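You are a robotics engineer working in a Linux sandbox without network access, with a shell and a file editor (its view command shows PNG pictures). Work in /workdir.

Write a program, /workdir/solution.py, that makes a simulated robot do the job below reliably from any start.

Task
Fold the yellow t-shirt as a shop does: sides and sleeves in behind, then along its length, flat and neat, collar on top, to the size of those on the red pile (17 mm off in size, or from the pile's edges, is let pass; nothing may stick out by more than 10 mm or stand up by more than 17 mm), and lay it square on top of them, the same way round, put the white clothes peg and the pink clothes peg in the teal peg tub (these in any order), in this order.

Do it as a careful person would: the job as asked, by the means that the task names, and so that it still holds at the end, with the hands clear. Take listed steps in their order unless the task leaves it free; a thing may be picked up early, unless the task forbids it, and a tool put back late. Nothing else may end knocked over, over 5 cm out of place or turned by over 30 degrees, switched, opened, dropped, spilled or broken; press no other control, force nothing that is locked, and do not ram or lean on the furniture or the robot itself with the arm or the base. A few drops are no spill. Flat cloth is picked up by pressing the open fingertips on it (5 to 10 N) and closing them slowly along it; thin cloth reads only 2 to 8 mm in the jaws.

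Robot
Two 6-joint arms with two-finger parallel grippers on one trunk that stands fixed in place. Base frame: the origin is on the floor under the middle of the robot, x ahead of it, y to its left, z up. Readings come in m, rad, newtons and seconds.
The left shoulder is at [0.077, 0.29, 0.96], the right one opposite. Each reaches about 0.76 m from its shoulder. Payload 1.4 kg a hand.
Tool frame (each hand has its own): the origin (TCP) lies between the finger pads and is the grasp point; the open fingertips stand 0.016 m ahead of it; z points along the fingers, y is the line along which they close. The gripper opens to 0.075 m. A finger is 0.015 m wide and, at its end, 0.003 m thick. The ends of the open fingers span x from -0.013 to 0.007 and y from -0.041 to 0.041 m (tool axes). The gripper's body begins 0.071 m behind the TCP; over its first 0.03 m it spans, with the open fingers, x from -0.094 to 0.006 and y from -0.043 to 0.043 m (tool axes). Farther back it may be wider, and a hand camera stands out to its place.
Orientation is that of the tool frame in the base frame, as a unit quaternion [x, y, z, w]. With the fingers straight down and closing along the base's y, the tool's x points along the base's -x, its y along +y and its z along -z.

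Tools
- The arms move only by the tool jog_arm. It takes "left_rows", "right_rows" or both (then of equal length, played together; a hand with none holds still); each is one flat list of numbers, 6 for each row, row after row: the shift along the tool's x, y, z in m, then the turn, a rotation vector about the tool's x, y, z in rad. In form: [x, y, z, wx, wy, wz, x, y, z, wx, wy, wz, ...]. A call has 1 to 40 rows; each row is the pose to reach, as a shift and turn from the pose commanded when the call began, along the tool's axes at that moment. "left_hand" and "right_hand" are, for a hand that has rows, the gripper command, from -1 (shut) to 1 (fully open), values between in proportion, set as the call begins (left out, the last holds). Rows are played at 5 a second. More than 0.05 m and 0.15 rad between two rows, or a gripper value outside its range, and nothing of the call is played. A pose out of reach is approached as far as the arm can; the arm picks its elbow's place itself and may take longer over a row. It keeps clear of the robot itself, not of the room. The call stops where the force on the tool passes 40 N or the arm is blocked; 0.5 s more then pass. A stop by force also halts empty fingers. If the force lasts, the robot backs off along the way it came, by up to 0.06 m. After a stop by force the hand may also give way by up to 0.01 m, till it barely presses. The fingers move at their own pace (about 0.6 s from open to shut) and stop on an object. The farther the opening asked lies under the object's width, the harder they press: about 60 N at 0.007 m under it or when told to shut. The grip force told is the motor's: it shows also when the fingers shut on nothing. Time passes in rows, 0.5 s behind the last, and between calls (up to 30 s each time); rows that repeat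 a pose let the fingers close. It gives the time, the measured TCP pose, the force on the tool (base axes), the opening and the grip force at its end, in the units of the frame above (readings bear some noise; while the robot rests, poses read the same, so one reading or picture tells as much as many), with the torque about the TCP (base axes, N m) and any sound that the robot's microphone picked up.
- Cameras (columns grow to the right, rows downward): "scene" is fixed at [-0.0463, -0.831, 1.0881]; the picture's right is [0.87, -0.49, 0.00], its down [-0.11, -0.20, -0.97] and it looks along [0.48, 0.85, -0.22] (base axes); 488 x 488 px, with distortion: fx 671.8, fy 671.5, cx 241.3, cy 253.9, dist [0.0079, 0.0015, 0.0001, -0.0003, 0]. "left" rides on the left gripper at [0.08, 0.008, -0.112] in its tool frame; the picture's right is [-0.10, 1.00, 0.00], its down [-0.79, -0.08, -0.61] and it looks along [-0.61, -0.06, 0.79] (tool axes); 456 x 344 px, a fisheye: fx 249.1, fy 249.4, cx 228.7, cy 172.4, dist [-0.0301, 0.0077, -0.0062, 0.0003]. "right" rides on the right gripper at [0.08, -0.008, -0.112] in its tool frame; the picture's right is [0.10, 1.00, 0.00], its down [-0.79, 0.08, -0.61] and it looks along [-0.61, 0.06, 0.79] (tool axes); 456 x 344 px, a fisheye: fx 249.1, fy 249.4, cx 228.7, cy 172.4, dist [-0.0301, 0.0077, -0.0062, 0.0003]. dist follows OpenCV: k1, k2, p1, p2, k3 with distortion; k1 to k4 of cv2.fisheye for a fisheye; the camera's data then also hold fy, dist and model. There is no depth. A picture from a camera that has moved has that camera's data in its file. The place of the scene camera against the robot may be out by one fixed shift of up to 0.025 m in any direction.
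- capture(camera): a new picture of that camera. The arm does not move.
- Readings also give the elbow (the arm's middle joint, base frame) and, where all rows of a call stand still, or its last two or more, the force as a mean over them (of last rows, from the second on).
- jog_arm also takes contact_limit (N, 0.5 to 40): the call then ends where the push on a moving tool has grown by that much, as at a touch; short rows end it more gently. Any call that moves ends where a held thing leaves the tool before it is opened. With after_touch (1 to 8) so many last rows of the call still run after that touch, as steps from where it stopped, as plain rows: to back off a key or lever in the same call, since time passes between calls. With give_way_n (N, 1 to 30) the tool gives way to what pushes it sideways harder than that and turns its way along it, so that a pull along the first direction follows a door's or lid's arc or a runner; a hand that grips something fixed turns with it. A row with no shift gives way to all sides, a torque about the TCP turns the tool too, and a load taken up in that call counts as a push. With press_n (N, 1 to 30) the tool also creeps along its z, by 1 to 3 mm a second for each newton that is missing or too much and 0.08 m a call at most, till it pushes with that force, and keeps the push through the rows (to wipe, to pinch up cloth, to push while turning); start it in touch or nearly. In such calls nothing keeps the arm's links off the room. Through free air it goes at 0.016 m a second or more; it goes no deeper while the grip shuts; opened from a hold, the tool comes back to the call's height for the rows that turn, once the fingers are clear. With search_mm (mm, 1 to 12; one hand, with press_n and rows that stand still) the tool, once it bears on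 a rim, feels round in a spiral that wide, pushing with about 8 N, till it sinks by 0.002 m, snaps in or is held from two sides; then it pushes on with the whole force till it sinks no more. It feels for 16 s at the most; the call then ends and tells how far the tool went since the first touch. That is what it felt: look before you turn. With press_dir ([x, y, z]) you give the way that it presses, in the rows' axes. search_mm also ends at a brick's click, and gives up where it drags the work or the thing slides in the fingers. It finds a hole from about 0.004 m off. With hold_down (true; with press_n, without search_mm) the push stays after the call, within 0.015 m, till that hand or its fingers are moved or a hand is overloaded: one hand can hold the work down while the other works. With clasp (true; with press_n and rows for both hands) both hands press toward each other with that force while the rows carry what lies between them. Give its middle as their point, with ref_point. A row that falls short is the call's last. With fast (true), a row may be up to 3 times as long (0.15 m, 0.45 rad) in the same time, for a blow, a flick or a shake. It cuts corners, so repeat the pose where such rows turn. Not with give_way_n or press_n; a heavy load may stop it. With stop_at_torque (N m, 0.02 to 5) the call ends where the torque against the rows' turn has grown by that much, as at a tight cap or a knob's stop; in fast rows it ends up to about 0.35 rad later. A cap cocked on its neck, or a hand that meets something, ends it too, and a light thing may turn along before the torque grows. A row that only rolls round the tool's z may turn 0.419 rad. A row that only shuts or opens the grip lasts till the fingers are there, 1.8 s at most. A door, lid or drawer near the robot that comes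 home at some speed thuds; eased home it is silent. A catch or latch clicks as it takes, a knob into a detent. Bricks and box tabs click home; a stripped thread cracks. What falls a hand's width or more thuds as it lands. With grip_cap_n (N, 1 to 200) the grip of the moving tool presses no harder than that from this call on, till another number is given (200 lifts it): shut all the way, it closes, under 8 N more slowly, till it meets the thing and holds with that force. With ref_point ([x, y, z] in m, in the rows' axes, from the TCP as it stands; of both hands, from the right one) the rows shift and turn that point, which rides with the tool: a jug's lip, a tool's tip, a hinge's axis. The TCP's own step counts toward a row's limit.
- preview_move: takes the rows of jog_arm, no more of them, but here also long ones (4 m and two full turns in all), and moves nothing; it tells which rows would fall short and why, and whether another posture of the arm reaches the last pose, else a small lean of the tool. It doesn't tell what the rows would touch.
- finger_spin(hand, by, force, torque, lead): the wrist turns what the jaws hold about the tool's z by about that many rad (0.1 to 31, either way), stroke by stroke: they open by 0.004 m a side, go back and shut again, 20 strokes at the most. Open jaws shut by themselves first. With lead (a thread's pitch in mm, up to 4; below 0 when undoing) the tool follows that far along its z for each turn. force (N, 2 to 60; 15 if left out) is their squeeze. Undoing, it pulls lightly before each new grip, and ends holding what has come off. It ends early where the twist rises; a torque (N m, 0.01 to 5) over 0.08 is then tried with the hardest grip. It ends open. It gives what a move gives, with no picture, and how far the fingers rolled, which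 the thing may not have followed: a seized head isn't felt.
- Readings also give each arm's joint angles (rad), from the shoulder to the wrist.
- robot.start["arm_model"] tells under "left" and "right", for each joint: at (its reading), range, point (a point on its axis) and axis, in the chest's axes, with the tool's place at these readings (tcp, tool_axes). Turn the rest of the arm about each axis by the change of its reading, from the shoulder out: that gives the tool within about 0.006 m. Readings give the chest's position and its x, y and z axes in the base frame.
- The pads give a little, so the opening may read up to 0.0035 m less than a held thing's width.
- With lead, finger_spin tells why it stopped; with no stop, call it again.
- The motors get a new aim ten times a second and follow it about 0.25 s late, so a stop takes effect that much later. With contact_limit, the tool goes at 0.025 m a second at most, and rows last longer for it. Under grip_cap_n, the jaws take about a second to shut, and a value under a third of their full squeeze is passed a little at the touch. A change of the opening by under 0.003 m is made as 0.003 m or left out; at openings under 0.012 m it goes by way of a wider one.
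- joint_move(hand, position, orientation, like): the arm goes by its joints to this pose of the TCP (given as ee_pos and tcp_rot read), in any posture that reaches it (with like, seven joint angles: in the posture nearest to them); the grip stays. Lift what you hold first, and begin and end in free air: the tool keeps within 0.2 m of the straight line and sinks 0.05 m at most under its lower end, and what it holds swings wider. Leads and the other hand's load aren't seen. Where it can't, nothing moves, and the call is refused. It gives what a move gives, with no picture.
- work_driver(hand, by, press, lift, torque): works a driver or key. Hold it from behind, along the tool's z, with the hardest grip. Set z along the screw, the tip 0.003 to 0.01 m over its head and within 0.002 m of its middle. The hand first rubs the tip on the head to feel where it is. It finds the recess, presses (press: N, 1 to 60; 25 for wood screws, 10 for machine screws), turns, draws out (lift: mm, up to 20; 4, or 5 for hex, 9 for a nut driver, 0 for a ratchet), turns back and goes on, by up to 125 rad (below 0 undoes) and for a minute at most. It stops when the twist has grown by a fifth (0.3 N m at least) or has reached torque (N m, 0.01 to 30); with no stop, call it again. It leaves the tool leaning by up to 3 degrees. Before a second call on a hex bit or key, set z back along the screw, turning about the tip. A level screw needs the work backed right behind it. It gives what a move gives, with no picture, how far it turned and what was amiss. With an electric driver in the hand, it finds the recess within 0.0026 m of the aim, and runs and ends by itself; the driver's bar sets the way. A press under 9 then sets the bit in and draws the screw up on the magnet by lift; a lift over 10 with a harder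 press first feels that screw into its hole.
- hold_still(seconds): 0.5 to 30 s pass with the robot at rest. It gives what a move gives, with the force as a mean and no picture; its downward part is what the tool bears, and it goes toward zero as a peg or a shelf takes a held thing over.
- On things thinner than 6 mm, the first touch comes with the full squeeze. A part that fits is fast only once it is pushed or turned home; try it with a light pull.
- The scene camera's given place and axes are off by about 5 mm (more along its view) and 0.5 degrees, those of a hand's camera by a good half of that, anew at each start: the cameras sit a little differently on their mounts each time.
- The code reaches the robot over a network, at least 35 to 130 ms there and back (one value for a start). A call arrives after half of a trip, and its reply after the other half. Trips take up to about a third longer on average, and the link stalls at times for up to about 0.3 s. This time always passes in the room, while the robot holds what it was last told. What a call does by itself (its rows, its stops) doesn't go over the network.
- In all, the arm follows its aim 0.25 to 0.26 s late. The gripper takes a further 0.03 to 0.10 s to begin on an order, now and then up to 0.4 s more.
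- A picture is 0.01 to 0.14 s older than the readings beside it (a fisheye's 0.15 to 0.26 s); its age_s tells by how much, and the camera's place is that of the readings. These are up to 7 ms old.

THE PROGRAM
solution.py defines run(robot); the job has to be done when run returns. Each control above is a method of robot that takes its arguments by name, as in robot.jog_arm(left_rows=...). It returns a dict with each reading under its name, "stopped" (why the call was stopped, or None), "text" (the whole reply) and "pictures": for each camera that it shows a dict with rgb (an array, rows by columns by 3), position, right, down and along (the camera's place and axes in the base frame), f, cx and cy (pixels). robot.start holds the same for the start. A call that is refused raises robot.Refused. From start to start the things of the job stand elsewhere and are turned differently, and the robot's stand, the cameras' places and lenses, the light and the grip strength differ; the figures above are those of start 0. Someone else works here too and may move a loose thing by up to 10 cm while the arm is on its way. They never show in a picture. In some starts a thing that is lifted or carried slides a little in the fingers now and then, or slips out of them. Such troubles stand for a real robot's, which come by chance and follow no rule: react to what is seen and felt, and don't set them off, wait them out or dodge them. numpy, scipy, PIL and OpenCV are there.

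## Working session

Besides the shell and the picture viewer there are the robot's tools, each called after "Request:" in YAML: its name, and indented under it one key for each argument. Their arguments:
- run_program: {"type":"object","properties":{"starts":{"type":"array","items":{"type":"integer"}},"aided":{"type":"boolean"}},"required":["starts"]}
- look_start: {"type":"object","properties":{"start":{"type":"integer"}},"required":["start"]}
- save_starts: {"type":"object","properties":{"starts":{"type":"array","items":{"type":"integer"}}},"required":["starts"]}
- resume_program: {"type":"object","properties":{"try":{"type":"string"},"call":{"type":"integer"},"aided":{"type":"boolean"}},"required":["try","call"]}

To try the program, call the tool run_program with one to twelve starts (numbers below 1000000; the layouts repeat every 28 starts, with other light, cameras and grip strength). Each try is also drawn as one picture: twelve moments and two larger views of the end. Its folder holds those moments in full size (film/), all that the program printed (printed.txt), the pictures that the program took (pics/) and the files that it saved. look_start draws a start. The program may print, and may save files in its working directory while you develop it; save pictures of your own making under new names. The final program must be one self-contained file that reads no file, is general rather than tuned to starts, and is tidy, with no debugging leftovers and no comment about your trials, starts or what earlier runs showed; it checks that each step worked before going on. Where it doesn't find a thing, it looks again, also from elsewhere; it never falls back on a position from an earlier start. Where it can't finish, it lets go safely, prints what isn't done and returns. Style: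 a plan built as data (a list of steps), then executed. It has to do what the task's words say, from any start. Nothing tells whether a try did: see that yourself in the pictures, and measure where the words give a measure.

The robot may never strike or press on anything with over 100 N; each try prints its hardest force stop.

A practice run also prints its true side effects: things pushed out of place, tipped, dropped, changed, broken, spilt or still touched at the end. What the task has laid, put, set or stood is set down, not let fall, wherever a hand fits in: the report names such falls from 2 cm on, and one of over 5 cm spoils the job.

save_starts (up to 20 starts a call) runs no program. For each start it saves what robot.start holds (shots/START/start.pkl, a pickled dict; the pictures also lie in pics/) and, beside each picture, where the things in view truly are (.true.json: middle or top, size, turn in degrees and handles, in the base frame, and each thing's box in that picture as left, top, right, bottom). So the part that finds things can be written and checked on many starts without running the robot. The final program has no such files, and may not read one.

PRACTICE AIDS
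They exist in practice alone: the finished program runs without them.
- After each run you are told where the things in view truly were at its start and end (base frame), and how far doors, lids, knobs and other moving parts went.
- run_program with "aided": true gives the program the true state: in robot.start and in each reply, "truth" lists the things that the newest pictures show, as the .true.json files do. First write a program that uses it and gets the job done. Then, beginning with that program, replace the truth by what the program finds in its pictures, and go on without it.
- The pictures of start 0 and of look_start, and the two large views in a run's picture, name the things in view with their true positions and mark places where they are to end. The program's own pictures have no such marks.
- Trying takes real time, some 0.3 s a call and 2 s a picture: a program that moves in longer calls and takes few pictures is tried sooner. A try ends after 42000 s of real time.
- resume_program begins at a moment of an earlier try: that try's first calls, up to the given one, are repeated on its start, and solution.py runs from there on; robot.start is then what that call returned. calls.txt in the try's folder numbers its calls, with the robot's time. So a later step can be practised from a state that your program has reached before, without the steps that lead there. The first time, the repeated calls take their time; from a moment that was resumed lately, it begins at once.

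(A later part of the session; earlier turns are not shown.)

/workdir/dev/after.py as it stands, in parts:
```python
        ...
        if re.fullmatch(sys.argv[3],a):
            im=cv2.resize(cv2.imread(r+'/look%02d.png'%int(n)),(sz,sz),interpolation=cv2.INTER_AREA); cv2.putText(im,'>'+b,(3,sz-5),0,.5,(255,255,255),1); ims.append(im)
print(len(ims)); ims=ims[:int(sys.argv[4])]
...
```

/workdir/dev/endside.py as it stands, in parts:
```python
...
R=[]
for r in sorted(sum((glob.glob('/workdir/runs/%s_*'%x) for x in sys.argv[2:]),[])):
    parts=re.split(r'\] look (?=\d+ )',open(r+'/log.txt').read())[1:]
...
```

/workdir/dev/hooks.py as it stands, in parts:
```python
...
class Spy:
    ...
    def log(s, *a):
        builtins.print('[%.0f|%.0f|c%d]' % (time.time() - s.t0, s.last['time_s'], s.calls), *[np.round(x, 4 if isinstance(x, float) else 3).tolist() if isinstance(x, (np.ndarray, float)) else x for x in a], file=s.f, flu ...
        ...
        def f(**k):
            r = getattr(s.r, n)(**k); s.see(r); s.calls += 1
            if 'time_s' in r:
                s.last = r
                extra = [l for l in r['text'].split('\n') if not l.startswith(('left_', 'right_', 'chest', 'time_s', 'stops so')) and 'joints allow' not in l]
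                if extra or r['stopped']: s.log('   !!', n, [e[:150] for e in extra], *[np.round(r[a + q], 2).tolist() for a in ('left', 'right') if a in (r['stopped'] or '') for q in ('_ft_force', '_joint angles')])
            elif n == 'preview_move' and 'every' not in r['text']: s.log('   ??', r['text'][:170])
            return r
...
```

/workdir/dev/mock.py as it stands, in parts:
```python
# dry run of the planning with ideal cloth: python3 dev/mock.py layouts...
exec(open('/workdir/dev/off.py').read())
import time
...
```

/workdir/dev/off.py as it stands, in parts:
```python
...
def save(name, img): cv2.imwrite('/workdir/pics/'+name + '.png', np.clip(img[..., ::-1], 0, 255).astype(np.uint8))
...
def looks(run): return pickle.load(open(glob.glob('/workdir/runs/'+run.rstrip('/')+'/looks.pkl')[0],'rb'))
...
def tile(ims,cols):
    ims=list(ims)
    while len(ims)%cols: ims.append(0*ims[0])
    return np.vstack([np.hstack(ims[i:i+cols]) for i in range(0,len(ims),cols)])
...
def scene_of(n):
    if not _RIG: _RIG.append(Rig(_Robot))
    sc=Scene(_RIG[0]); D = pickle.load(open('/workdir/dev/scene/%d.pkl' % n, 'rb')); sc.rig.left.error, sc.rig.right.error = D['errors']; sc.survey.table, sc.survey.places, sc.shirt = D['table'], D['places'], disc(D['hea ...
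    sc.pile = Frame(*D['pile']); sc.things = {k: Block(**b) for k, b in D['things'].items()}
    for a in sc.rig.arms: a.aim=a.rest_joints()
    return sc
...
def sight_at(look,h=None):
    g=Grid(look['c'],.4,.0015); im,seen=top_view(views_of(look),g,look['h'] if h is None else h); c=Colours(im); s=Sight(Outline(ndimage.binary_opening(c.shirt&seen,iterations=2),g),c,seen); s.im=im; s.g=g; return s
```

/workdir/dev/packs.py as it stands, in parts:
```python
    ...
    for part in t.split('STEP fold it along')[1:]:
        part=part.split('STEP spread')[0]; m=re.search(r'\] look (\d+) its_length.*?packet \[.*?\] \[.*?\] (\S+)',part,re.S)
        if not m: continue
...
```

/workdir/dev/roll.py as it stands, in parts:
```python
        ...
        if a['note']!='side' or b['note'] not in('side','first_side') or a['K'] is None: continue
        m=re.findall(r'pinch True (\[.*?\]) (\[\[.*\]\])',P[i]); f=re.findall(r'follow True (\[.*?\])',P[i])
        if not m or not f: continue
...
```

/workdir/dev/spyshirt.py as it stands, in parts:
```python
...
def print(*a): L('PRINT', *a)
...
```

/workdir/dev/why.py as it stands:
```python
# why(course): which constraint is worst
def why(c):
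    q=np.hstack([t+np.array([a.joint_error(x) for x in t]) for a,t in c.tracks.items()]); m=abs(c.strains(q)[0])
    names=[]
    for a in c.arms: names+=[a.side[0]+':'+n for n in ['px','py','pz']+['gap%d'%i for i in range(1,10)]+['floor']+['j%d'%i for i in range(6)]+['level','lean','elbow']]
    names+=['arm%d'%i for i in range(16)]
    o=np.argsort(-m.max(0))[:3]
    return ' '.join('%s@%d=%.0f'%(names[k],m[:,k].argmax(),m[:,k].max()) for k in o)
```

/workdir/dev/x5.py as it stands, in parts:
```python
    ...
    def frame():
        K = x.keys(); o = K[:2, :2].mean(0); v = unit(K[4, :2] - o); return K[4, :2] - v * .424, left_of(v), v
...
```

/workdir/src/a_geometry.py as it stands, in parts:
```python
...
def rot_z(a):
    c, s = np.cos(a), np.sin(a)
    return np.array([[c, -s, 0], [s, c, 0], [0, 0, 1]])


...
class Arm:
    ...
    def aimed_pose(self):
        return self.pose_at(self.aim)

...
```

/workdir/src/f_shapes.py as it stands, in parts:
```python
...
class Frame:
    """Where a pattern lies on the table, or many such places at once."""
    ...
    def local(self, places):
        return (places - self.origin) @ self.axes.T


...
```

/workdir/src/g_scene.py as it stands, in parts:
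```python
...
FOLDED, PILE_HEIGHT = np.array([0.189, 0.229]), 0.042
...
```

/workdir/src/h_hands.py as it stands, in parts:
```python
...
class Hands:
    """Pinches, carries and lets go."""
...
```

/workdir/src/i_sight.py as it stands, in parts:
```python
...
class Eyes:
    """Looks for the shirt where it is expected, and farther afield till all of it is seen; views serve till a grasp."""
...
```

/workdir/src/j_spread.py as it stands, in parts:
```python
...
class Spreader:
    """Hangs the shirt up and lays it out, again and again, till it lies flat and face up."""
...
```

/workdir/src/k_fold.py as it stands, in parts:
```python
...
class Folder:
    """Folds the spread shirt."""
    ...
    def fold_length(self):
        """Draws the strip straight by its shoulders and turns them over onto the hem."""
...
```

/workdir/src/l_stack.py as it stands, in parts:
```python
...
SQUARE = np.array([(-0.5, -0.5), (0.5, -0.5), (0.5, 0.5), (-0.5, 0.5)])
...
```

View /workdir/pics/tmp.png

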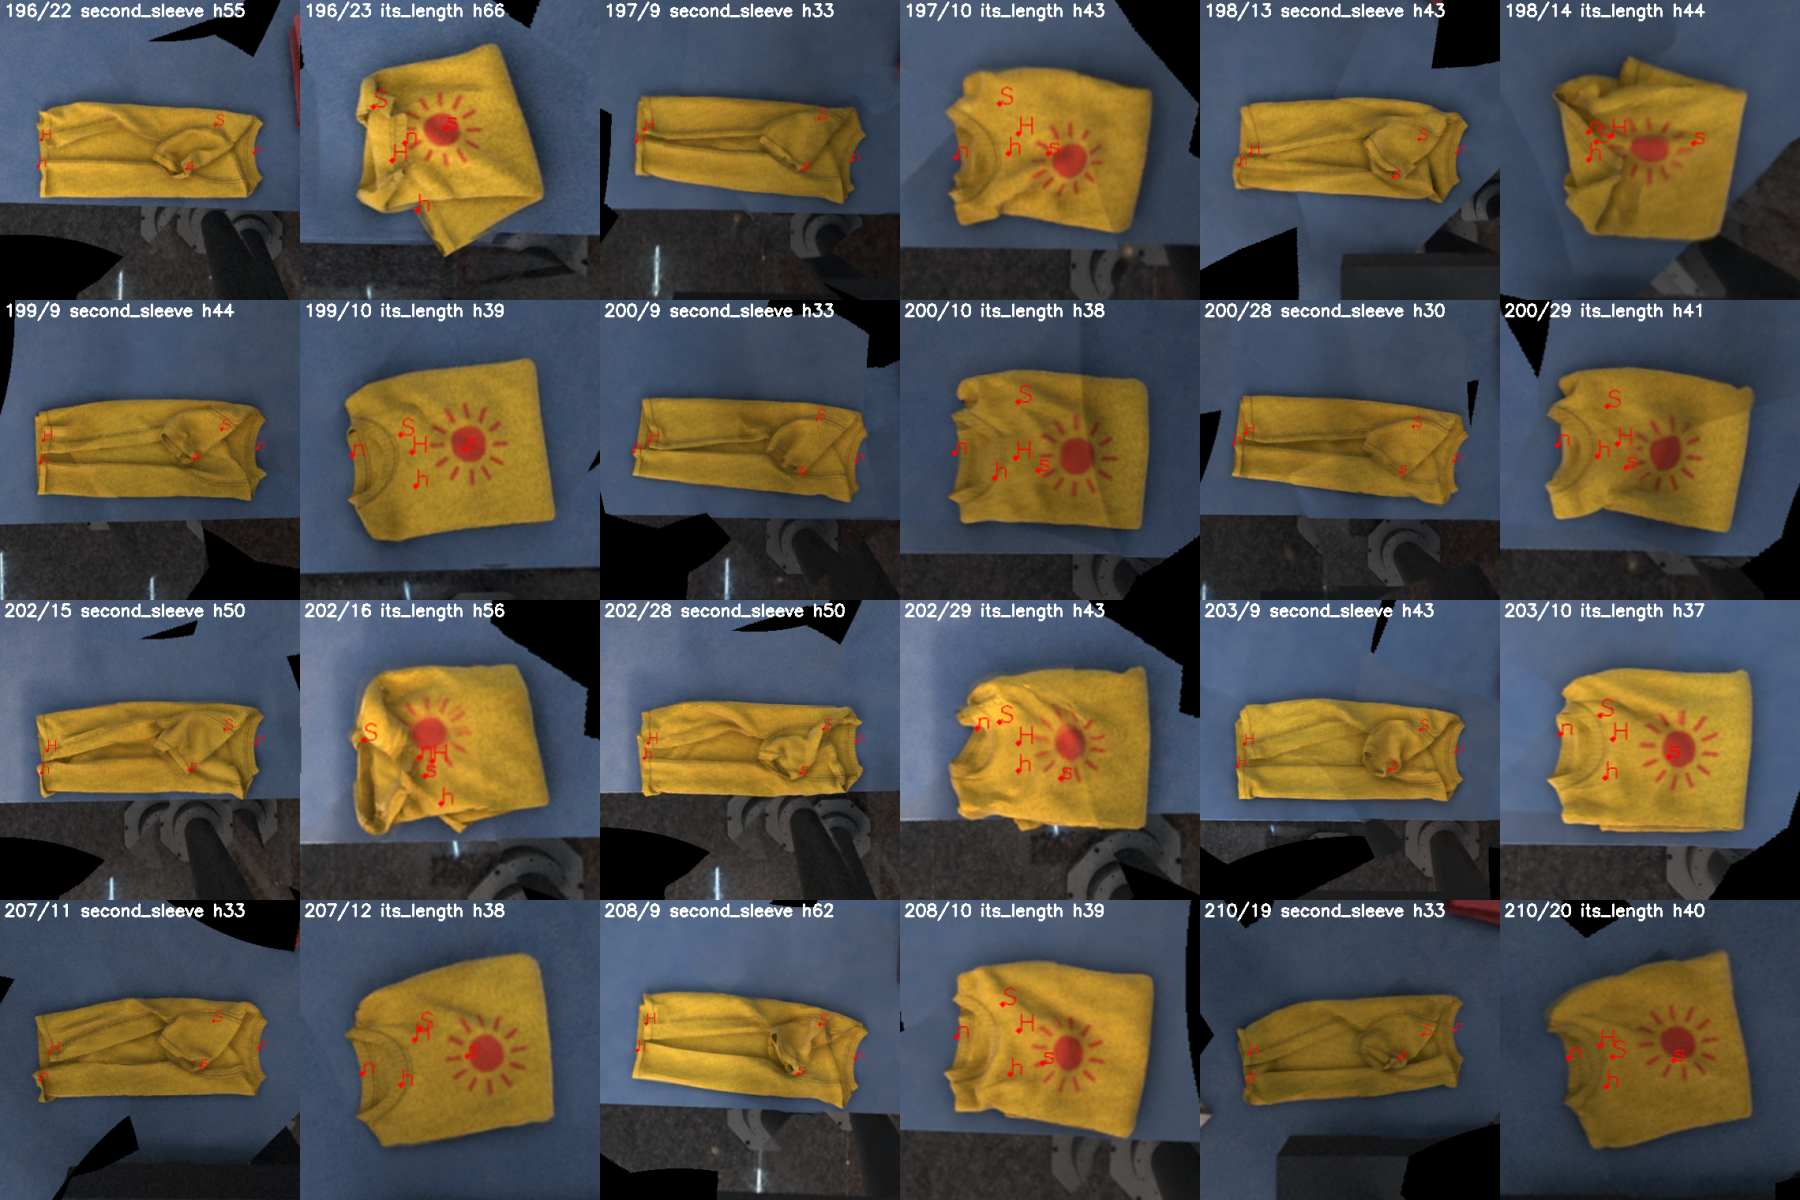

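```bash
cd /workdir && for s in 196 198 202 197 200 203; do echo "== $s"; awk '/STEP fold it along/{f=1} /its_length/{f=0} f' runs/052_start$s/log.txt | grep -v "STEP\|strip" | cut -c1-230; done
```

```text
== 196
[3121|863|c501]   course lr 43 355 1.9 
[3203|871|c506]   pinch True [2.7, 4.5] [[2.0, -7.0, 4.0], [-4.0, -2.0, 0.0]]
[3327|877|c507]   follow True [2.7, 4.0] [[-6.0, -4.0, 1.0], [6.0, -0.0, 5.0]]
[3327|877|c507]   open from [2.7, 4.0]
== 198
[1682|502|c340]   course lr 50 554 5.6 r:level@11=2 l:level@11=2 r:gap5@49=2
[1683|502|c340]   course lr 51 546 5.5 r:level@11=2 l:level@11=2 arm5@11=1
[1684|502|c340]   course lr 52 533 5.0 r:level@11=2 l:level@11=2 arm5@11=1
[1685|502|c340]   course lr 53 525 5.1 r:level@11=2 l:level@11=2 r:elbow@11=1
[1686|502|c340]   course lr 54 545 6.0 r:level@11=2 l:level@11=2 arm5@11=1
[1686|502|c340]   course rl 43 177990 182.0 r:py@42=182 r:px@42=60 r:pz@42=39
[1687|502|c340]   course rl 43 132246 164.0 r:py@42=164 r:px@42=56 r:pz@42=36
[1688|502|c340]   course rl 44 98420 146.3 r:py@43=146 r:px@43=51 r:pz@43=33
[1689|502|c340]   course rl 45 70629 128.7 r:py@44=129 r:px@44=46 r:pz@44=30
[1689|502|c340]   course rl 46 48434 111.2 r:py@45=111 r:px@45=41 r:pz@45=26
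[1690|502|c340]   course rl 47 31269 93.9 r:py@46=94 r:px@46=36 r:pz@46=23
[1691|502|c340]   course rl 48 18728 77.0 r:py@47=77 r:px@47=30 r:pz@47=19
[1692|502|c340]   course rl 49 10107 59.9 r:py@48=60 r:px@48=25 r:pz@48=16
[1693|502|c340]   course rl 49 4730 43.4 r:py@48=43 r:px@48=18 r:pz@48=13
[1694|502|c340]   course rl 50 1881 27.4 r:py@49=27 r:px@49=12 r:pz@49=9
[1694|502|c340]   course rl 51 774 11.6 r:py@50=12 r:px@50=5 r:pz@50=5
[1695|502|c340]   course rl 52 554 2.5 
[1749|522|c345]   pinch True [2.3, 4.2] [[6.0, -8.0, 5.0], [10.0, -7.0, 7.0]]
[1866|530|c346]   follow True [2.1, 4.0] [[-7.0, 2.0, 4.0], [7.0, 0.0, 5.0]]
[1866|530|c346]   open from [2.1, 4.0]
== 202
[2027|601|c371]   course lr 43 329 2.0 
[2078|609|c376]   pinch True [5.9, 2.5] [[-2.0, -8.0, 5.0], [-6.0, -7.0, 5.0]]
[2176|615|c377]   follow True [3.6, 2.5] [[-11.0, -7.0, 3.0], [7.0, -2.0, 4.0]]
[2176|615|c377]   open from [3.6, 2.5]
[3858|919|c549]   course lr 41 315 2.2 
[3903|926|c554]   pinch True [3.1, 4.2] [[-1.0, -5.0, 6.0], [-2.0, -2.0, 6.0]]
[3982|932|c555]   follow True [3.1, 3.9] [[-2.0, -1.0, 3.0], [4.0, -3.0, 1.0]]
[3982|932|c555]   open from [3.1, 3.9]
== 197
[1224|431|c280]   course lr 46 432 4.0 r:gap5@45=3 r:py@45=2 r:pz@45=1
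[1277|438|c285]   pinch True [4.4, 3.5] [[4.0, -6.0, 1.0], [-3.0, -3.0, 5.0]]
[1376|446|c286]   follow True [4.0, 3.3] [[-0.0, -0.0, 1.0], [2.0, -2.0, 3.0]]
[1376|446|c286]   open from [4.0, 3.3]
== 200
[1169|397|c271]   course lr 45 466 3.8 r:gap5@44=4 r:py@44=2 r:px@44=1
[1205|403|c276]   pinch True [4.6, 3.8] [[3.0, -7.0, 2.0], [-2.0, -2.0, 5.0]]
[1314|410|c277]   follow True [4.2, 3.4] [[-0.0, -1.0, 3.0], [1.0, -3.0, 4.0]]
[1314|410|c277]   open from [4.2, 3.4]
[3650|878|c550]   course lr 45 374 2.6 
[3707|885|c555]   pinch True [4.9, 4.2] [[6.0, -3.0, 3.0], [-6.0, -3.0, 4.0]]
[3794|892|c556]   follow True [2.7, 3.8] [[-2.0, -4.0, 2.0], [-0.0, -2.0, 2.0]]
[3794|892|c556]   open from [2.7, 3.8]
== 203
[1198|370|c247]   course lr 45 571 10.4 r:gap5@44=4 r:py@44=1 r:pz@44=1
[1199|370|c247]   course lr 45 327 2.0 
[1235|377|c252]   pinch True [3.0, 3.8] [[3.0, -7.0, 5.0], [-5.0, -7.0, 4.0]]
[1340|384|c253]   follow True [2.7, 3.4] [[-2.0, -2.0, 3.0], [-0.0, -0.0, 5.0]]
[1340|384|c253]   open from [2.7, 3.4]
```

```bash
cd /workdir && cat src/l_stack.py
```

```text
# ---------------------------------------------------------------- onto the pile

WEDGE = Grasp(0.072, 1.5, 0.004, 0.05, slide=0.078)
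WEDGE_HEIGHT, WEDGE_LEAN, WEDGE_INSET, HAULED_INSET = 0.036, 1.35, (-0.028, 0.052), (-0.02, 0.04)
TRAIL, TRAIL_LENGTH, TWIST_GAIN, RELEASE_DRAG = -0.8, 0.2, 6.0, (0.004, 0.0)
BOARDING, BOARDING_LENGTH, BOARDING_LIFT = np.array([-0.093, 0.1, 0.5]), 0.24, ((0.05, 0.1), (0.0, 0.04))
LEGS, HAUL_STEP = (0.085, 0.04, 0.015, 0.0), 0.015
OFF_SIZE, STICKING_OUT, STANDING_UP, FLAT_PACKET = 0.017, 0.01, 0.017, 0.025
PATIENCE = 6000.0
SQUARE = np.array([(-0.5, -0.5), (0.5, -0.5), (0.5, 0.5), (-0.5, 0.5)])
FREE_CORNER = Line([(-0.094, 0.04), (-0.094, -0.113), (0.0, -0.113)])
FREE_RIM = FREE_CORNER + Line([(0.094, 0.04), (0.094, 0.089), *np.subtract(HALF_COLLAR + mirrored(HALF_COLLAR), (0.0, 0.324)),
                               (-0.094, 0.089), (-0.094, 0.04)])


def held_at(place, hold, turn):
    """The frame with this turn whose point `hold` lies at this place."""
    return Frame(Frame(place, turn)(-hold), turn)


class Haul:
    """The way on which the packet, held at `hold` and trailing behind it like a cart, comes to lie square on the pile.

    It boards the pile corner over corner, for an edge that met the pile broadside would push it. The fingers point
    `entry` to the left of the packet's width, and at first by `twist` more.
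    """

    def __init__(self, scene, arm, frame, hold, entry, twist=0.0):
        self.scene, self.arm, self.hold, self.entry, self.twist = scene, arm, hold, entry, twist
        self.start = Frame(frame(hold), frame.turn)
        self.distance = norm(scene.pile(hold) - frame(hold)) + 0.001
        limits = np.array([1.5, 0.6, 0.6] + [1.35] * 5)
        tries = [least_squares(self.faults, [self.distance * (1 + swerve / 2), 0, 0, swerve, 0, 0, 0, 0], x_scale=[0.1, 0.3, 0.3] + [1] * 5,
                               bounds=(np.r_[0, -limits[1:]], limits), max_nfev=40) for swerve in (0.0, 1.0)]
        best = min(tries, key=lambda result: result.cost)
        self.cost, self.length, (self.places, self.turns, self.pointings) = best.cost, best.x[0], self.trace(best.x)

    def trace(self, controls):
        """From its length, the hand's twists and the steering: the hold's places, the packet's turns, the hand's turns."""
        shares = np.linspace(0, 1, 25)
        steps = controls[0] * np.diff(shares, prepend=0)
        twists = np.interp(shares, (0, 0.2, 0.5, 0.75, 1), (self.twist, *controls[[1, 1, 2]], controls[2] / 3))
        twists = self.twist + (twists - self.twist) * min(self.distance / 0.04, 1)
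        steering = np.interp(shares, np.linspace(0, 1, 5), controls[3:])
        turns = self.start.turn + np.cumsum(steps * (np.sin(steering) / TRAIL_LENGTH + TWIST_GAIN * twists))
        places = self.start.origin + np.cumsum((steps * heading(turns + TRAIL + steering)).T, 0)
        return places, turns, turns + self.entry + twists

    def faults(self, controls):
        pile, block = self.scene.pile, self.scene.things["pile"]
        places, turns, pointings = self.trace(controls)
        corners = np.array([Frame(places, turns)(corner - self.hold) for corner in SQUARE * FOLDED])
        room = self.scene.room(corners.reshape(-1, 2), "pile").reshape(4, -1)
        early = np.minimum(block.gap(corners) - 0.01, 0).min(0) * np.clip(block.gap(places) / 0.03, 0, 1)
        poses = np.c_[pile.local(places), wrap(turns - pile.turn)]
        boarding = [np.interp(controls[0] - BOARDING_LENGTH, np.linspace(0, controls[0], len(poses)), v) for v in poses.T]
        return np.r_[(corners[:, -1] - pile(SQUARE * FOLDED - RELEASE_DRAG)).ravel() / 0.006,
                     (boarding - BOARDING) / [0.025, 0.025, 0.08] * (self.distance > 0.2), early / 0.02,
                     controls / [0.3, 0.25, 0.2, 1.3, 1.2, 1.1, 1.0, 0.9], np.diff(controls[3:]) / 1.5,
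                     np.maximum(self.arm.distance(places - 0.18 * heading(pointings).T) - 0.56, 0) / 0.015,
                     np.minimum(room - np.minimum(room[:, :1], 0.01), 0).min(0) / 0.03]

    def ways(self, short=0.0, lift=0.0):
        """The way of the hand, now up by `lift`, till `short` before its end. Held high, the packet drags less on the pile."""
        along = np.r_[0, np.cumsum(norm(np.diff(self.places, axis=0)))]
        gaps = np.minimum.accumulate(self.scene.things["pile"].gap(self.places))
        heights = np.interp(gaps, (0.05, 0.11), (1, 0)) * (PILE_HEIGHT + np.interp(along[-1] - along, *BOARDING_LIFT))
        heights = np.r_[lift, np.minimum(heights, lift + along)[1:]]
        count = max((along <= along[-1] - short + 1e-6).sum(), 2)
        self.expected = held_at(self.places[count - 1], self.hold, self.turns[count - 1])
        return ways_through({self.arm: [station(place, WEDGE_HEIGHT + height, pointing, 0.1, WEDGE_LEAN, 0.1) for
                                        place, height, pointing in zip(self.places[:count], heights, self.pointings)]}, HAUL_STEP)


class Stacker:
    """Takes the right corner of the fold between level fingers and draws the packet over the table and onto the pile."""

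    def __init__(self, rig, scene, hands, eyes, folder):
        self.rig, self.scene, self.hands, self.eyes, self.folder = rig, scene, hands, eyes, folder

    def watch(self, arm, hold, expected, lifted):
        """Where the held packet lies. While it is `lifted`, the free corner of its fold tells no more than its turn."""
        place = expected(hold)
        views = self.rig.look_at(arm.partner, expected(FREE_RIM.widened(0.02)[::5]), 1)
        sight = self.eyes.sight(views, expected.origin, PILE_HEIGHT + 0.009)
        if sight is None:
            return expected
        fits = [sight.outline.refine(FREE_CORNER, held_at(place, hold, expected.turn + by), 0.04, 0.008) for by in (0, -0.25, 0.25)]
        frame = max(fits, key=lambda fit: sight.shows(FREE_CORNER, fit) - 5 * norm(fit(hold) - place))
        hold = (self.folder.packet.size + FOLDED) / 2 * SQUARE[1] + HAULED_INSET
        if sight.shows(FREE_CORNER, frame) < 0.3 or norm(frame(hold) - place) > 0.07:
            return held_at(place, hold, expected.turn)
        if lifted:
            return held_at(place, hold, expected.turn + 0.6 * np.clip(frame.turn - 0.05 - expected.turn, -0.35, 0.35))
        frame = sight.outline.refine(FREE_RIM, frame, 0.02, 0.018)
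        return held_at(place, hold + np.clip(frame.local(place) - hold, -0.012, 0.012), frame.turn - 0.04)

    def draw(self, arm, frame):
        """Goes in ever shorter legs, each planned anew from where the packet is seen to be."""
        entry = wrap(angle_of(arm.aimed_pose()[1][:, 2]) - frame.turn)
        for short in LEGS:
            place, tool = arm.aimed_pose()
            hold = frame.local(place[:2])
            haul = Haul(self.scene, arm, frame, hold, entry, wrap(angle_of(tool[:, 2]) - entry - frame.turn))
            if short and haul.length < short + 0.004:
                continue
            course = Course(haul.ways(short, place[2] - TABLE - WEDGE_HEIGHT), self.scene.blocks())
            if course.fault > 12 or not self.hands.follow(course):
                raise Trouble("the folded shirt could not be drawn onto the pile")
            if short:
                frame = self.watch(arm, hold, haul.expected, short > 0.03)
                entry -= np.clip(frame.turn - haul.expected.turn, -0.2, 0.2) * (short > 0.03)

    def stack(self):
        self.scene.find_pile()
        packet = self.folder.measure(self.folder.packet.frame, 0.0)
        rim = packet.frame.local(packet.outline.points)
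        hold = np.minimum(packet.size * SQUARE[1], rim[(rim @ SQUARE[1]).argmax()] + 0.004) + WEDGE_INSET
        hauls = [Haul(self.scene, arm, packet.frame, hold, ALONG + askew)
                 for askew in (0.15, -0.1, -0.35) for arm in self.rig.arms]
        hauls.sort(key=lambda haul: haul.cost - 4 * haul.entry + 3 * haul.arm.sign)
        course = self.folder.take((haul.ways() for haul in hauls), WEDGE)
        arm = course.arms[0]
        try:
            self.draw(arm, packet.frame)
        finally:
            self.hands.let_go([arm], WEDGE.release, WEDGE.slide)


class Inspector:
    """Measures the folded shirt on the pile."""

    def __init__(self, rig, scene, folder):
        self.rig, self.scene, self.folder = rig, scene, folder

    def stoops(self):
        """Tracks that bring a hand's camera down to look level over the pile, each with its arm and its ease."""
        for arm, facing, side in itertools.product(self.rig.arms, np.arange(-2.4, 2.4, 0.1), (-1, 1)):
            tool = tool_frame(facing, 1.1, side * ALONG)
            place = self.scene.pile.origin - 0.31 * heading(facing - 0.44 * side) - (tool @ arm.mount[0])[:2]
            track = np.array([arm.joints_for(above(place, height), tool) for height in (0.16, 0.12, 0.08, 0.045, 0.027)])
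            balls = bodies(arm.base, track + arm.error[:6])[3]
            gap = min((block.gap(balls) - BALLS)[:, :10].min() for block in self.scene.blocks() + TRUNK)
            ease = min(gap / 0.03, (track - JOINT_LOW).min() / 0.1, (JOINT_HIGH - track).min() / 0.1)
            if ease > 1 and self.scene.on_table(place):
                yield arm, track, min(ease, 2) - abs(track[-1, 4])

    def thickness(self):
        """How high the packet stands above the pile; 0 where no camera can get down beside it."""
        if not (stoops := list(self.stoops())):
            return 0.0
        arm, track, _ = max(stoops, key=lambda stoop: stoop[2])
        self.rig.rest(*self.rig.arms)
        self.rig.swing({arm: track[0]}, {arm: 0.0}, floor=0.16)
        self.rig.play({arm: track}, settle=2)
        view, centre = self.rig.snap(arm), self.scene.pile.origin
        if not self.rig.play({arm: track[::-1]}):
            self.rig.recover(arm)
        heights = np.arange(0, 0.08, 0.0005)
        places = centre + np.outer(np.arange(-0.15, 0.15, 0.001), left_of(unit(centre - view.position[:2])))
        at = view.pixels(np.array([on_plane(places, PILE_HEIGHT + height) for height in heights])).astype(np.float32)
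        colours = Colours(cv2.remap(view.image() * view.clear()[..., None], at, None, cv2.INTER_CUBIC).clip(0))
        patches = ndimage.label(ndimage.binary_opening(colours.shirt | colours.print, iterations=3))[0]
        return heights[(patches == 1 + np.bincount(patches.ravel())[1:].argmax()).any(1)].max() + 0.0025

    def flaws(self, packet):
        """What may be amiss, each with the share that it takes of what is let pass."""
        pile = self.scene.pile
        rim = pile.local(packet.outline.points)
        yield "is not of the pile's size", abs([packet.size, packet.bounds] - FOLDED).max() / OFF_SIZE
        yield "lies off the pile's edges", abs([rim.max(0), -rim.min(0)] - FOLDED / 2).max() / OFF_SIZE
        yield "lies askew", abs(wrap(packet.frame.turn - pile.turn)) * norm(FOLDED / 2) / OFF_SIZE
        yield "has a part that sticks out", (packet.bulge - 0.0015) / STICKING_OUT
        yield "has a part that stands up", (self.thickness() - FLAT_PACKET) / STANDING_UP

    def inspect(self):
        """Asks for a margin as long as there is time enough to fold the shirt anew."""
        most = np.interp(self.rig.time / PATIENCE, (0.3, 0.7, 1.0), (0.88, 1.0, 1.25))
        for flaw, share in self.flaws(self.folder.measure(self.scene.pile, PILE_HEIGHT)):
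            if share > most:
                raise Trouble(f"the folded shirt {flaw}")
        self.scene.things["pile"].top += FLAT_PACKET + STANDING_UP
```

```bash
cd /workdir && cat > dev/corner.py <<'E'
# corner.py RUNS: packets sorted by the thinner corner pinch
exec(open('/workdir/dev/off.py').read())
import re
R=[]
for r in sorted(sum((glob.glob('/workdir/runs/%s_*'%x) for x in sys.argv[1:]),[])):
    for p in open(r+'/log.txt').read().split('STEP fold it along')[1:]:
        p=p.split('STEP')[0]; w=re.search(r'pinch True (\[.*?\])',p); n=re.search(r'look (\d+) its_length',p); f=re.search(r'follow \w+ (\[.*?\])',p)
        if w and n: R.append((min(eval(w[1])),w[1]+f[1],r,int(n[1])))
ims=[]
for m,w,r,n in sorted(R):
    im=cv2.resize(cv2.imread(r+'/look%02d.png'%n)[...,::-1],(180,180),interpolation=cv2.INTER_AREA); cv2.putText(im,w,(3,175),0,.45,(255,255,255),1); ims.append(im)
print(len(ims)); save('tmp',tile(ims[:60],10))
E
python3 dev/corner.py 046 047 048 049 050 052
```

```text
56
```

View /workdir/pics/tmp.png

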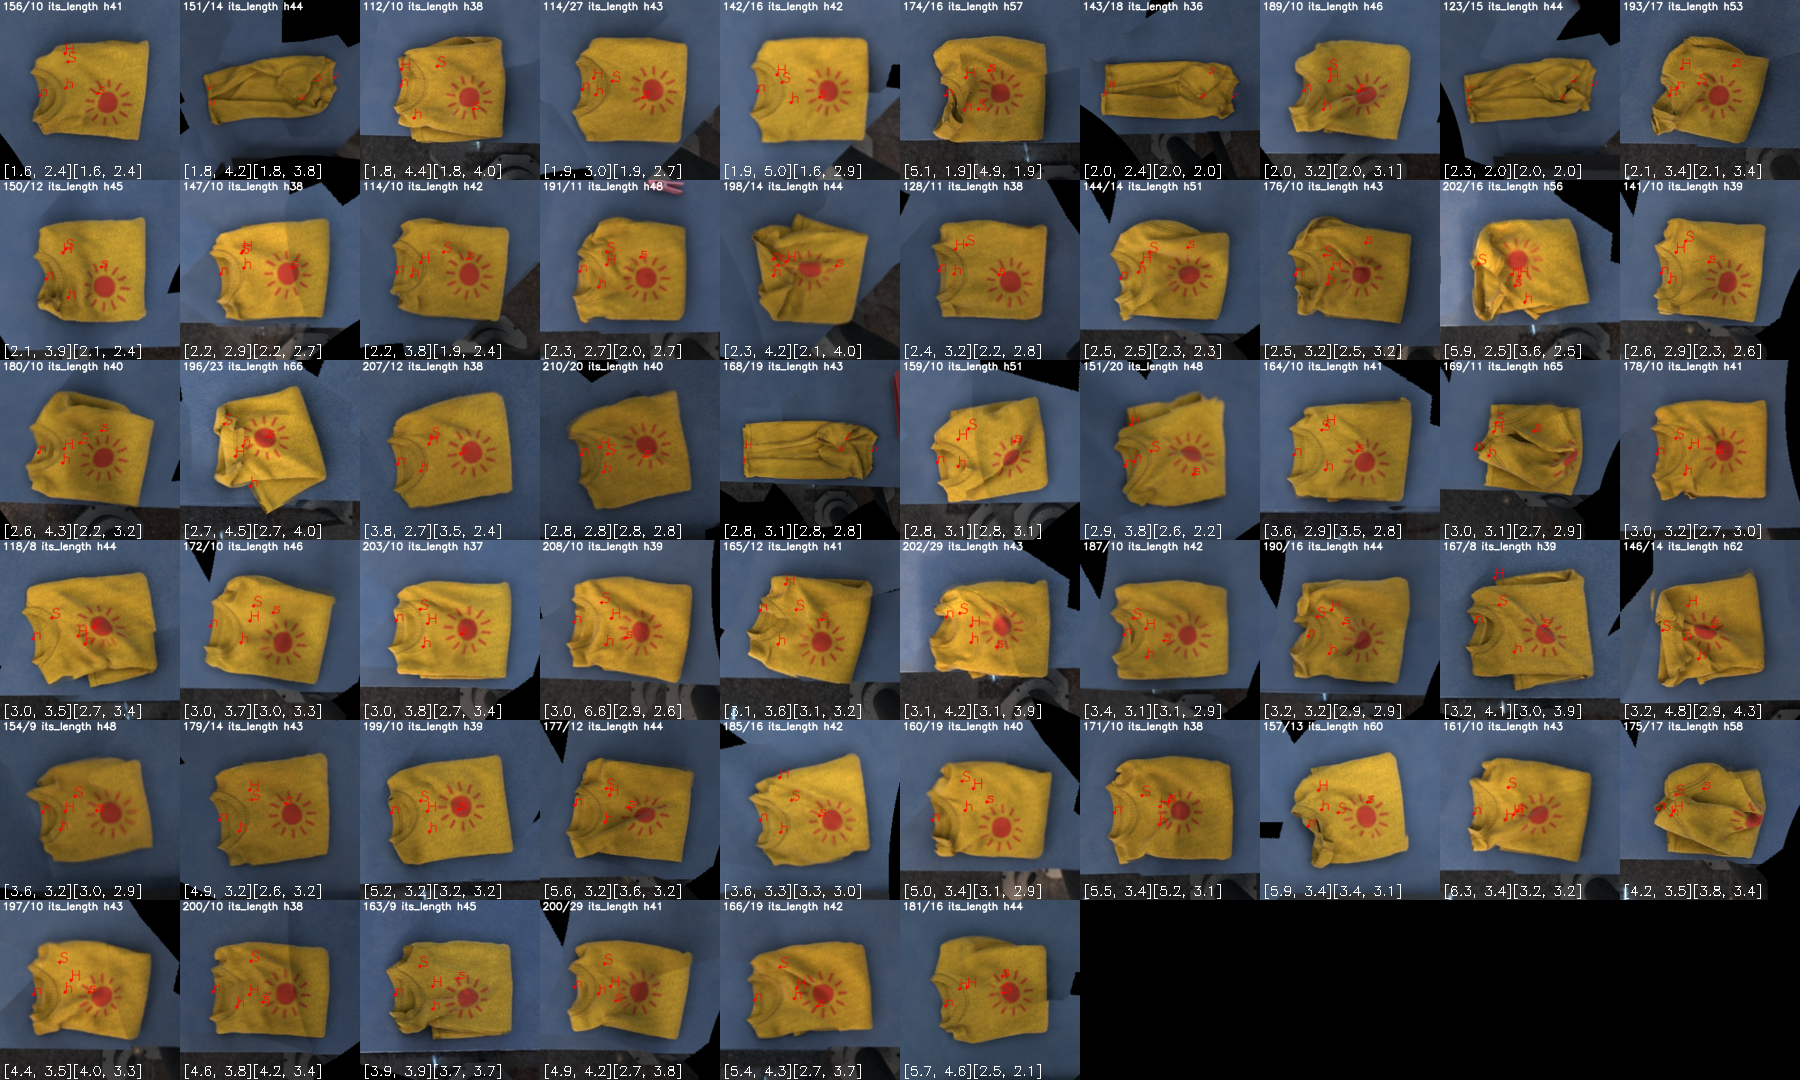

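```bash
cd /workdir && cat dev/hooks.py | cut -c1-260; sed -n 505,510p runs/052_start196/calls.txt | cut -c1-400; ls runs/052_start196 | grep -v "look[0-9]\|side"; sed -n 34,45p dev/off.py
```

```text
import os, time, pickle, builtins, traceback
START = int(os.getcwd().split('start')[-1].split('_')[0]) if 'start' in os.getcwd() else -1
class Spy:
    def __init__(s, robot):
        s.r = robot; s.start = robot.start; s.Refused = robot.Refused; s.calls = 0
        if 'arm_model' not in s.start or s.start.get('time_s', 1) > 0:
            s.start = robot.hold_still(seconds=.5); s.start['pictures'] = {c: robot.capture(camera=c)['pictures'][c] for c in ('left', 'right')}; s.calls = 3
        s.last = s.start; s.truth = {}; s.t0 = time.time(); s.f = open('log.txt', 'w'); s.see(robot.start)
    def see(s, r):
        for t in r.get('truth', [])[::-1]:
            if 'centre' in t and not (t['name'].startswith('folded') and t['centre'][2] < .76) and 'brass' not in t['name']:
                o = s.truth.get(t['name']); s.truth[t['name']] = t
                if o and t['name'].endswith(('red t-shirt', 'tub')) and np.linalg.norm(np.subtract(o['centre'], t['centre'])) > .004: s.log('   MOVED', t['name'], o['centre'], t['centre'])
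    def log(s, *a):
        builtins.print('[%.0f|%.0f|c%d]' % (time.time() - s.t0, s.last['time_s'], s.calls), *[np.round(x, 4 if isinstance(x, float) else 3).tolist() if isinstance(x, (np.ndarray, float)) else x for x in a], file=s.f, flush=True)
    def __getattr__(s, n):
        def f(**k):
            r = getattr(s.r, n)(**k); s.see(r); s.calls += 1
            if 'time_s' in r:
                s.last = r
                extra = [l for l in r['text'].split('\n') if not l.startswith(('left_', 'right_', 'chest', 'time_s', 'stops so')) and 'joints allow' not in l]
                if extra or r['stopped']: s.log('   !!', n, [e[:150] for e in extra], *[np.round(r[a + q], 2).tolist() for a in ('left', 'right') if a in (r['stopped'] or '') for q in ('_ft_force', '_joint angles')])
            elif n == 'preview_move' and 'every' not in r['text']: s.log('   ??', r['text'][:170])
            return r
        return f
def save(name, img): cv2.imwrite(name + '.png', np.clip(img[..., ::-1], 0, 255).astype(np.uint8))
505 869.2 s jog_arm
506 870.8 s jog_arm
507 877.3 s jog_arm
508 879.5 s jog_arm
509 880.7 s jog_arm
510 883.2 s jog_arm
calls.txt
film
film.png
log.txt
looks.pkl
pics
printed.txt
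solution.py
def sight_at(look,h=None):
    g=Grid(look['c'],.4,.0015); im,seen=top_view(views_of(look),g,look['h'] if h is None else h); c=Colours(im); s=Sight(Outline(ndimage.binary_opening(c.shirt&seen,iterations=2),g),c,seen); s.im=im; s.g=g; return s
```

```bash
cd /workdir && cat > dev/lean.py <<'E'
# lean.py RUNS: replans the length fold and prints the hands' pointing at release, and the way out, in the strip's frame
exec(open('/workdir/dev/mock.py').read().split("def to_packet")[0])
import re
np.set_printoptions(precision=2,suppress=True,linewidth=200)
for r in sorted(sum((glob.glob('/workdir/runs/%s*'%x) for x in sys.argv[1:]),[])):
    t=open(r+'/log.txt').read(); s=int(r.split('start')[1]); Ls=None
    for n in re.findall(r'\] look (\d+) its_length',t):
        Ls=Ls or pickle.load(open(r+'/looks.pkl','rb')); n=int(n); pre=t.split('] look %d its'%n)[0]
        m=re.findall(r'strip .* (\[[^\[]*\]) (\S+)\n',pre)[-1]
        sc=scene_of(s); rig=sc.rig; hands=Hands(rig,sc); eyes=Eyes(rig,sc); sp=Spreader(rig,sc,hands,eyes,None); fo=Folder(rig,sc,hands,eyes,sp)
        si=sight_at(Ls[n-2]); eyes.look=lambda *a: si; fo.frame=Frame(eval(m[0]),float(m[1])); fo.measure=lambda *a: None
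        def lg(arms,*o):
            A=rot_z(fo.frame.turn)
            print(s,n,*[(a.side[0],'z',(a.aimed_pose()[1][:,2]@A).round(2).tolist(),'y',(a.aimed_pose()[1][:,1]@A).round(2).tolist()) for a in arms])
        hands.let_go=lg; fo.fold_length()
E
timeout 550 python3 dev/lean.py 052 2>&1 | tr -d "',"
```

```text
196 23 (l z [-0.06 0.6 -0.8] y [-0.54 -0.69 -0.48]) (r z [-0.55 -0.71 -0.43] y [0.39 -0.68 0.62])
197 10 (l z [-0.03 0.5 -0.87] y [-0.57 -0.72 -0.39]) (r z [-0.27 -0.86 -0.43] y [0.69 -0.48 0.54])
198 14 (l z [0.11 0.48 -0.87] y [-0.52 -0.72 -0.47]) (r z [-0.1 -0.76 -0.65] y [0.96 -0.24 0.14])
199 10 (l z [0.11 0.32 -0.94] y [-0.41 -0.85 -0.34]) (r z [-0.54 -0.6 -0.59] y [0.65 -0.74 0.16])
200 10 (l z [-0.01 0.52 -0.85] y [-0.58 -0.7 -0.42]) (r z [-0.3 -0.88 -0.36] y [0.57 -0.47 0.68])
200 29 (l z [-0.03 0.57 -0.82] y [-0.56 -0.69 -0.46]) (r z [-0.33 -0.82 -0.46] y [0.68 -0.54 0.49])
202 16 (l z [0.01 0.45 -0.89] y [-0.55 -0.74 -0.38]) (r z [-0.55 -0.67 -0.5] y [0.83 -0.39 -0.4])
202 29 (l z [0.04 0.51 -0.86] y [-0.57 -0.7 -0.44]) (r z [-0.61 -0.62 -0.49] y [0.42 -0.78 0.47])
203 10 (l z [0.07 0.58 -0.81] y [-0.53 -0.67 -0.52]) (r z [-0.31 -0.8 -0.51] y [0.79 -0.52 0.33])
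207 12 (l z [0.28 0.63 -0.73] y [-0.47 -0.57 -0.67]) (r z [-0.06 -0.83 -0.55] y [0.92 -0.25 0.29])
208 10 (l z [0.04 0.68 -0.74] y [-0.48 -0.63 -0.61]) (r z [-0.26 -0.66 -0.71] y [0.94 -0.34 -0.03])
210 20 (l z [0.2 0.55 -0.81] y [-0.44 -0.69 -0.58]) (r z [0.15 -0.72 -0.67] y [0.87 -0.23 0.44])
```

```bash
cd /workdir && cat > dev/overlay.py <<'E'
# overlay.py RUNS: outlines of strips, packets on the table and on the pile, each in its own frame
exec(open('/workdir/dev/off.py').read())
import re
ims=[np.zeros((620,520,3),np.uint8) for _ in range(4)]; rng=np.random.default_rng(0)
def put(k,P,col,s=2000,dy=0): cv2.polylines(ims[k],[np.round((np.array(P)-(0,dy))*[s,-s]+[260,310]).astype(np.int32)],True,col,1,cv2.LINE_AA)
for k in (1,2,3): put(k,SQUARE*FOLDED,(255,255,255))
put(0,SQUARE*(.17,.437),(255,255,255),1300)
for r in sorted(sum((glob.glob('/workdir/runs/%s*'%x) for x in sys.argv[1:]),[])):
    t=open(r+'/log.txt').read(); s=int(r.split('start')[1]); Ls=None
    for part in t.split('STEP fold in the second sleeve')[1:]:
        part=part.split('STEP spread')[0]; n=re.search(r'\] look (\d+) its_length',part)
        if not n: continue
        Ls=Ls or pickle.load(open(r+'/looks.pkl','rb')); n=int(n[1]); col=rng.integers(70,255,3).tolist()
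        m=re.findall(r'strip .* (\[[^\[]*\]) (\S+)\n',part)[-1]; put(0,Frame(eval(m[0]),float(m[1])).local(sight_at(Ls[n-2]).outline.points),col,1300,.2185)
        M=re.findall(r'packet \S+ \S+ (\[[^\[]*\]) (\S+)\n',part)
        put(1,Frame(eval(M[0][0]),float(M[0][1])).local(sight_at(Ls[n-1]).outline.points),col)
        if 'RESULT' in part:
            k=int(re.findall(r'\] look (\d+) the_pile',part)[-1]); P=sight_at(Ls[k-1]).outline.points; f=Frame(eval(M[-1][0]),float(M[-1][1])); put(2,f.local(P),col)
            m=re.search(r'RESULT \[.*?\] \[.*?\] (\[.*?\]) (\S+)',part); put(3,Frame(np.array(eval(m[1]))/1000,float(m[2]))(f.local(P)),col)
save('tmp',np.hstack([ims[0][:,100:420]]+ims[1:]))
E
timeout 550 python3 dev/overlay.py 052
```

```text
(no output)
```

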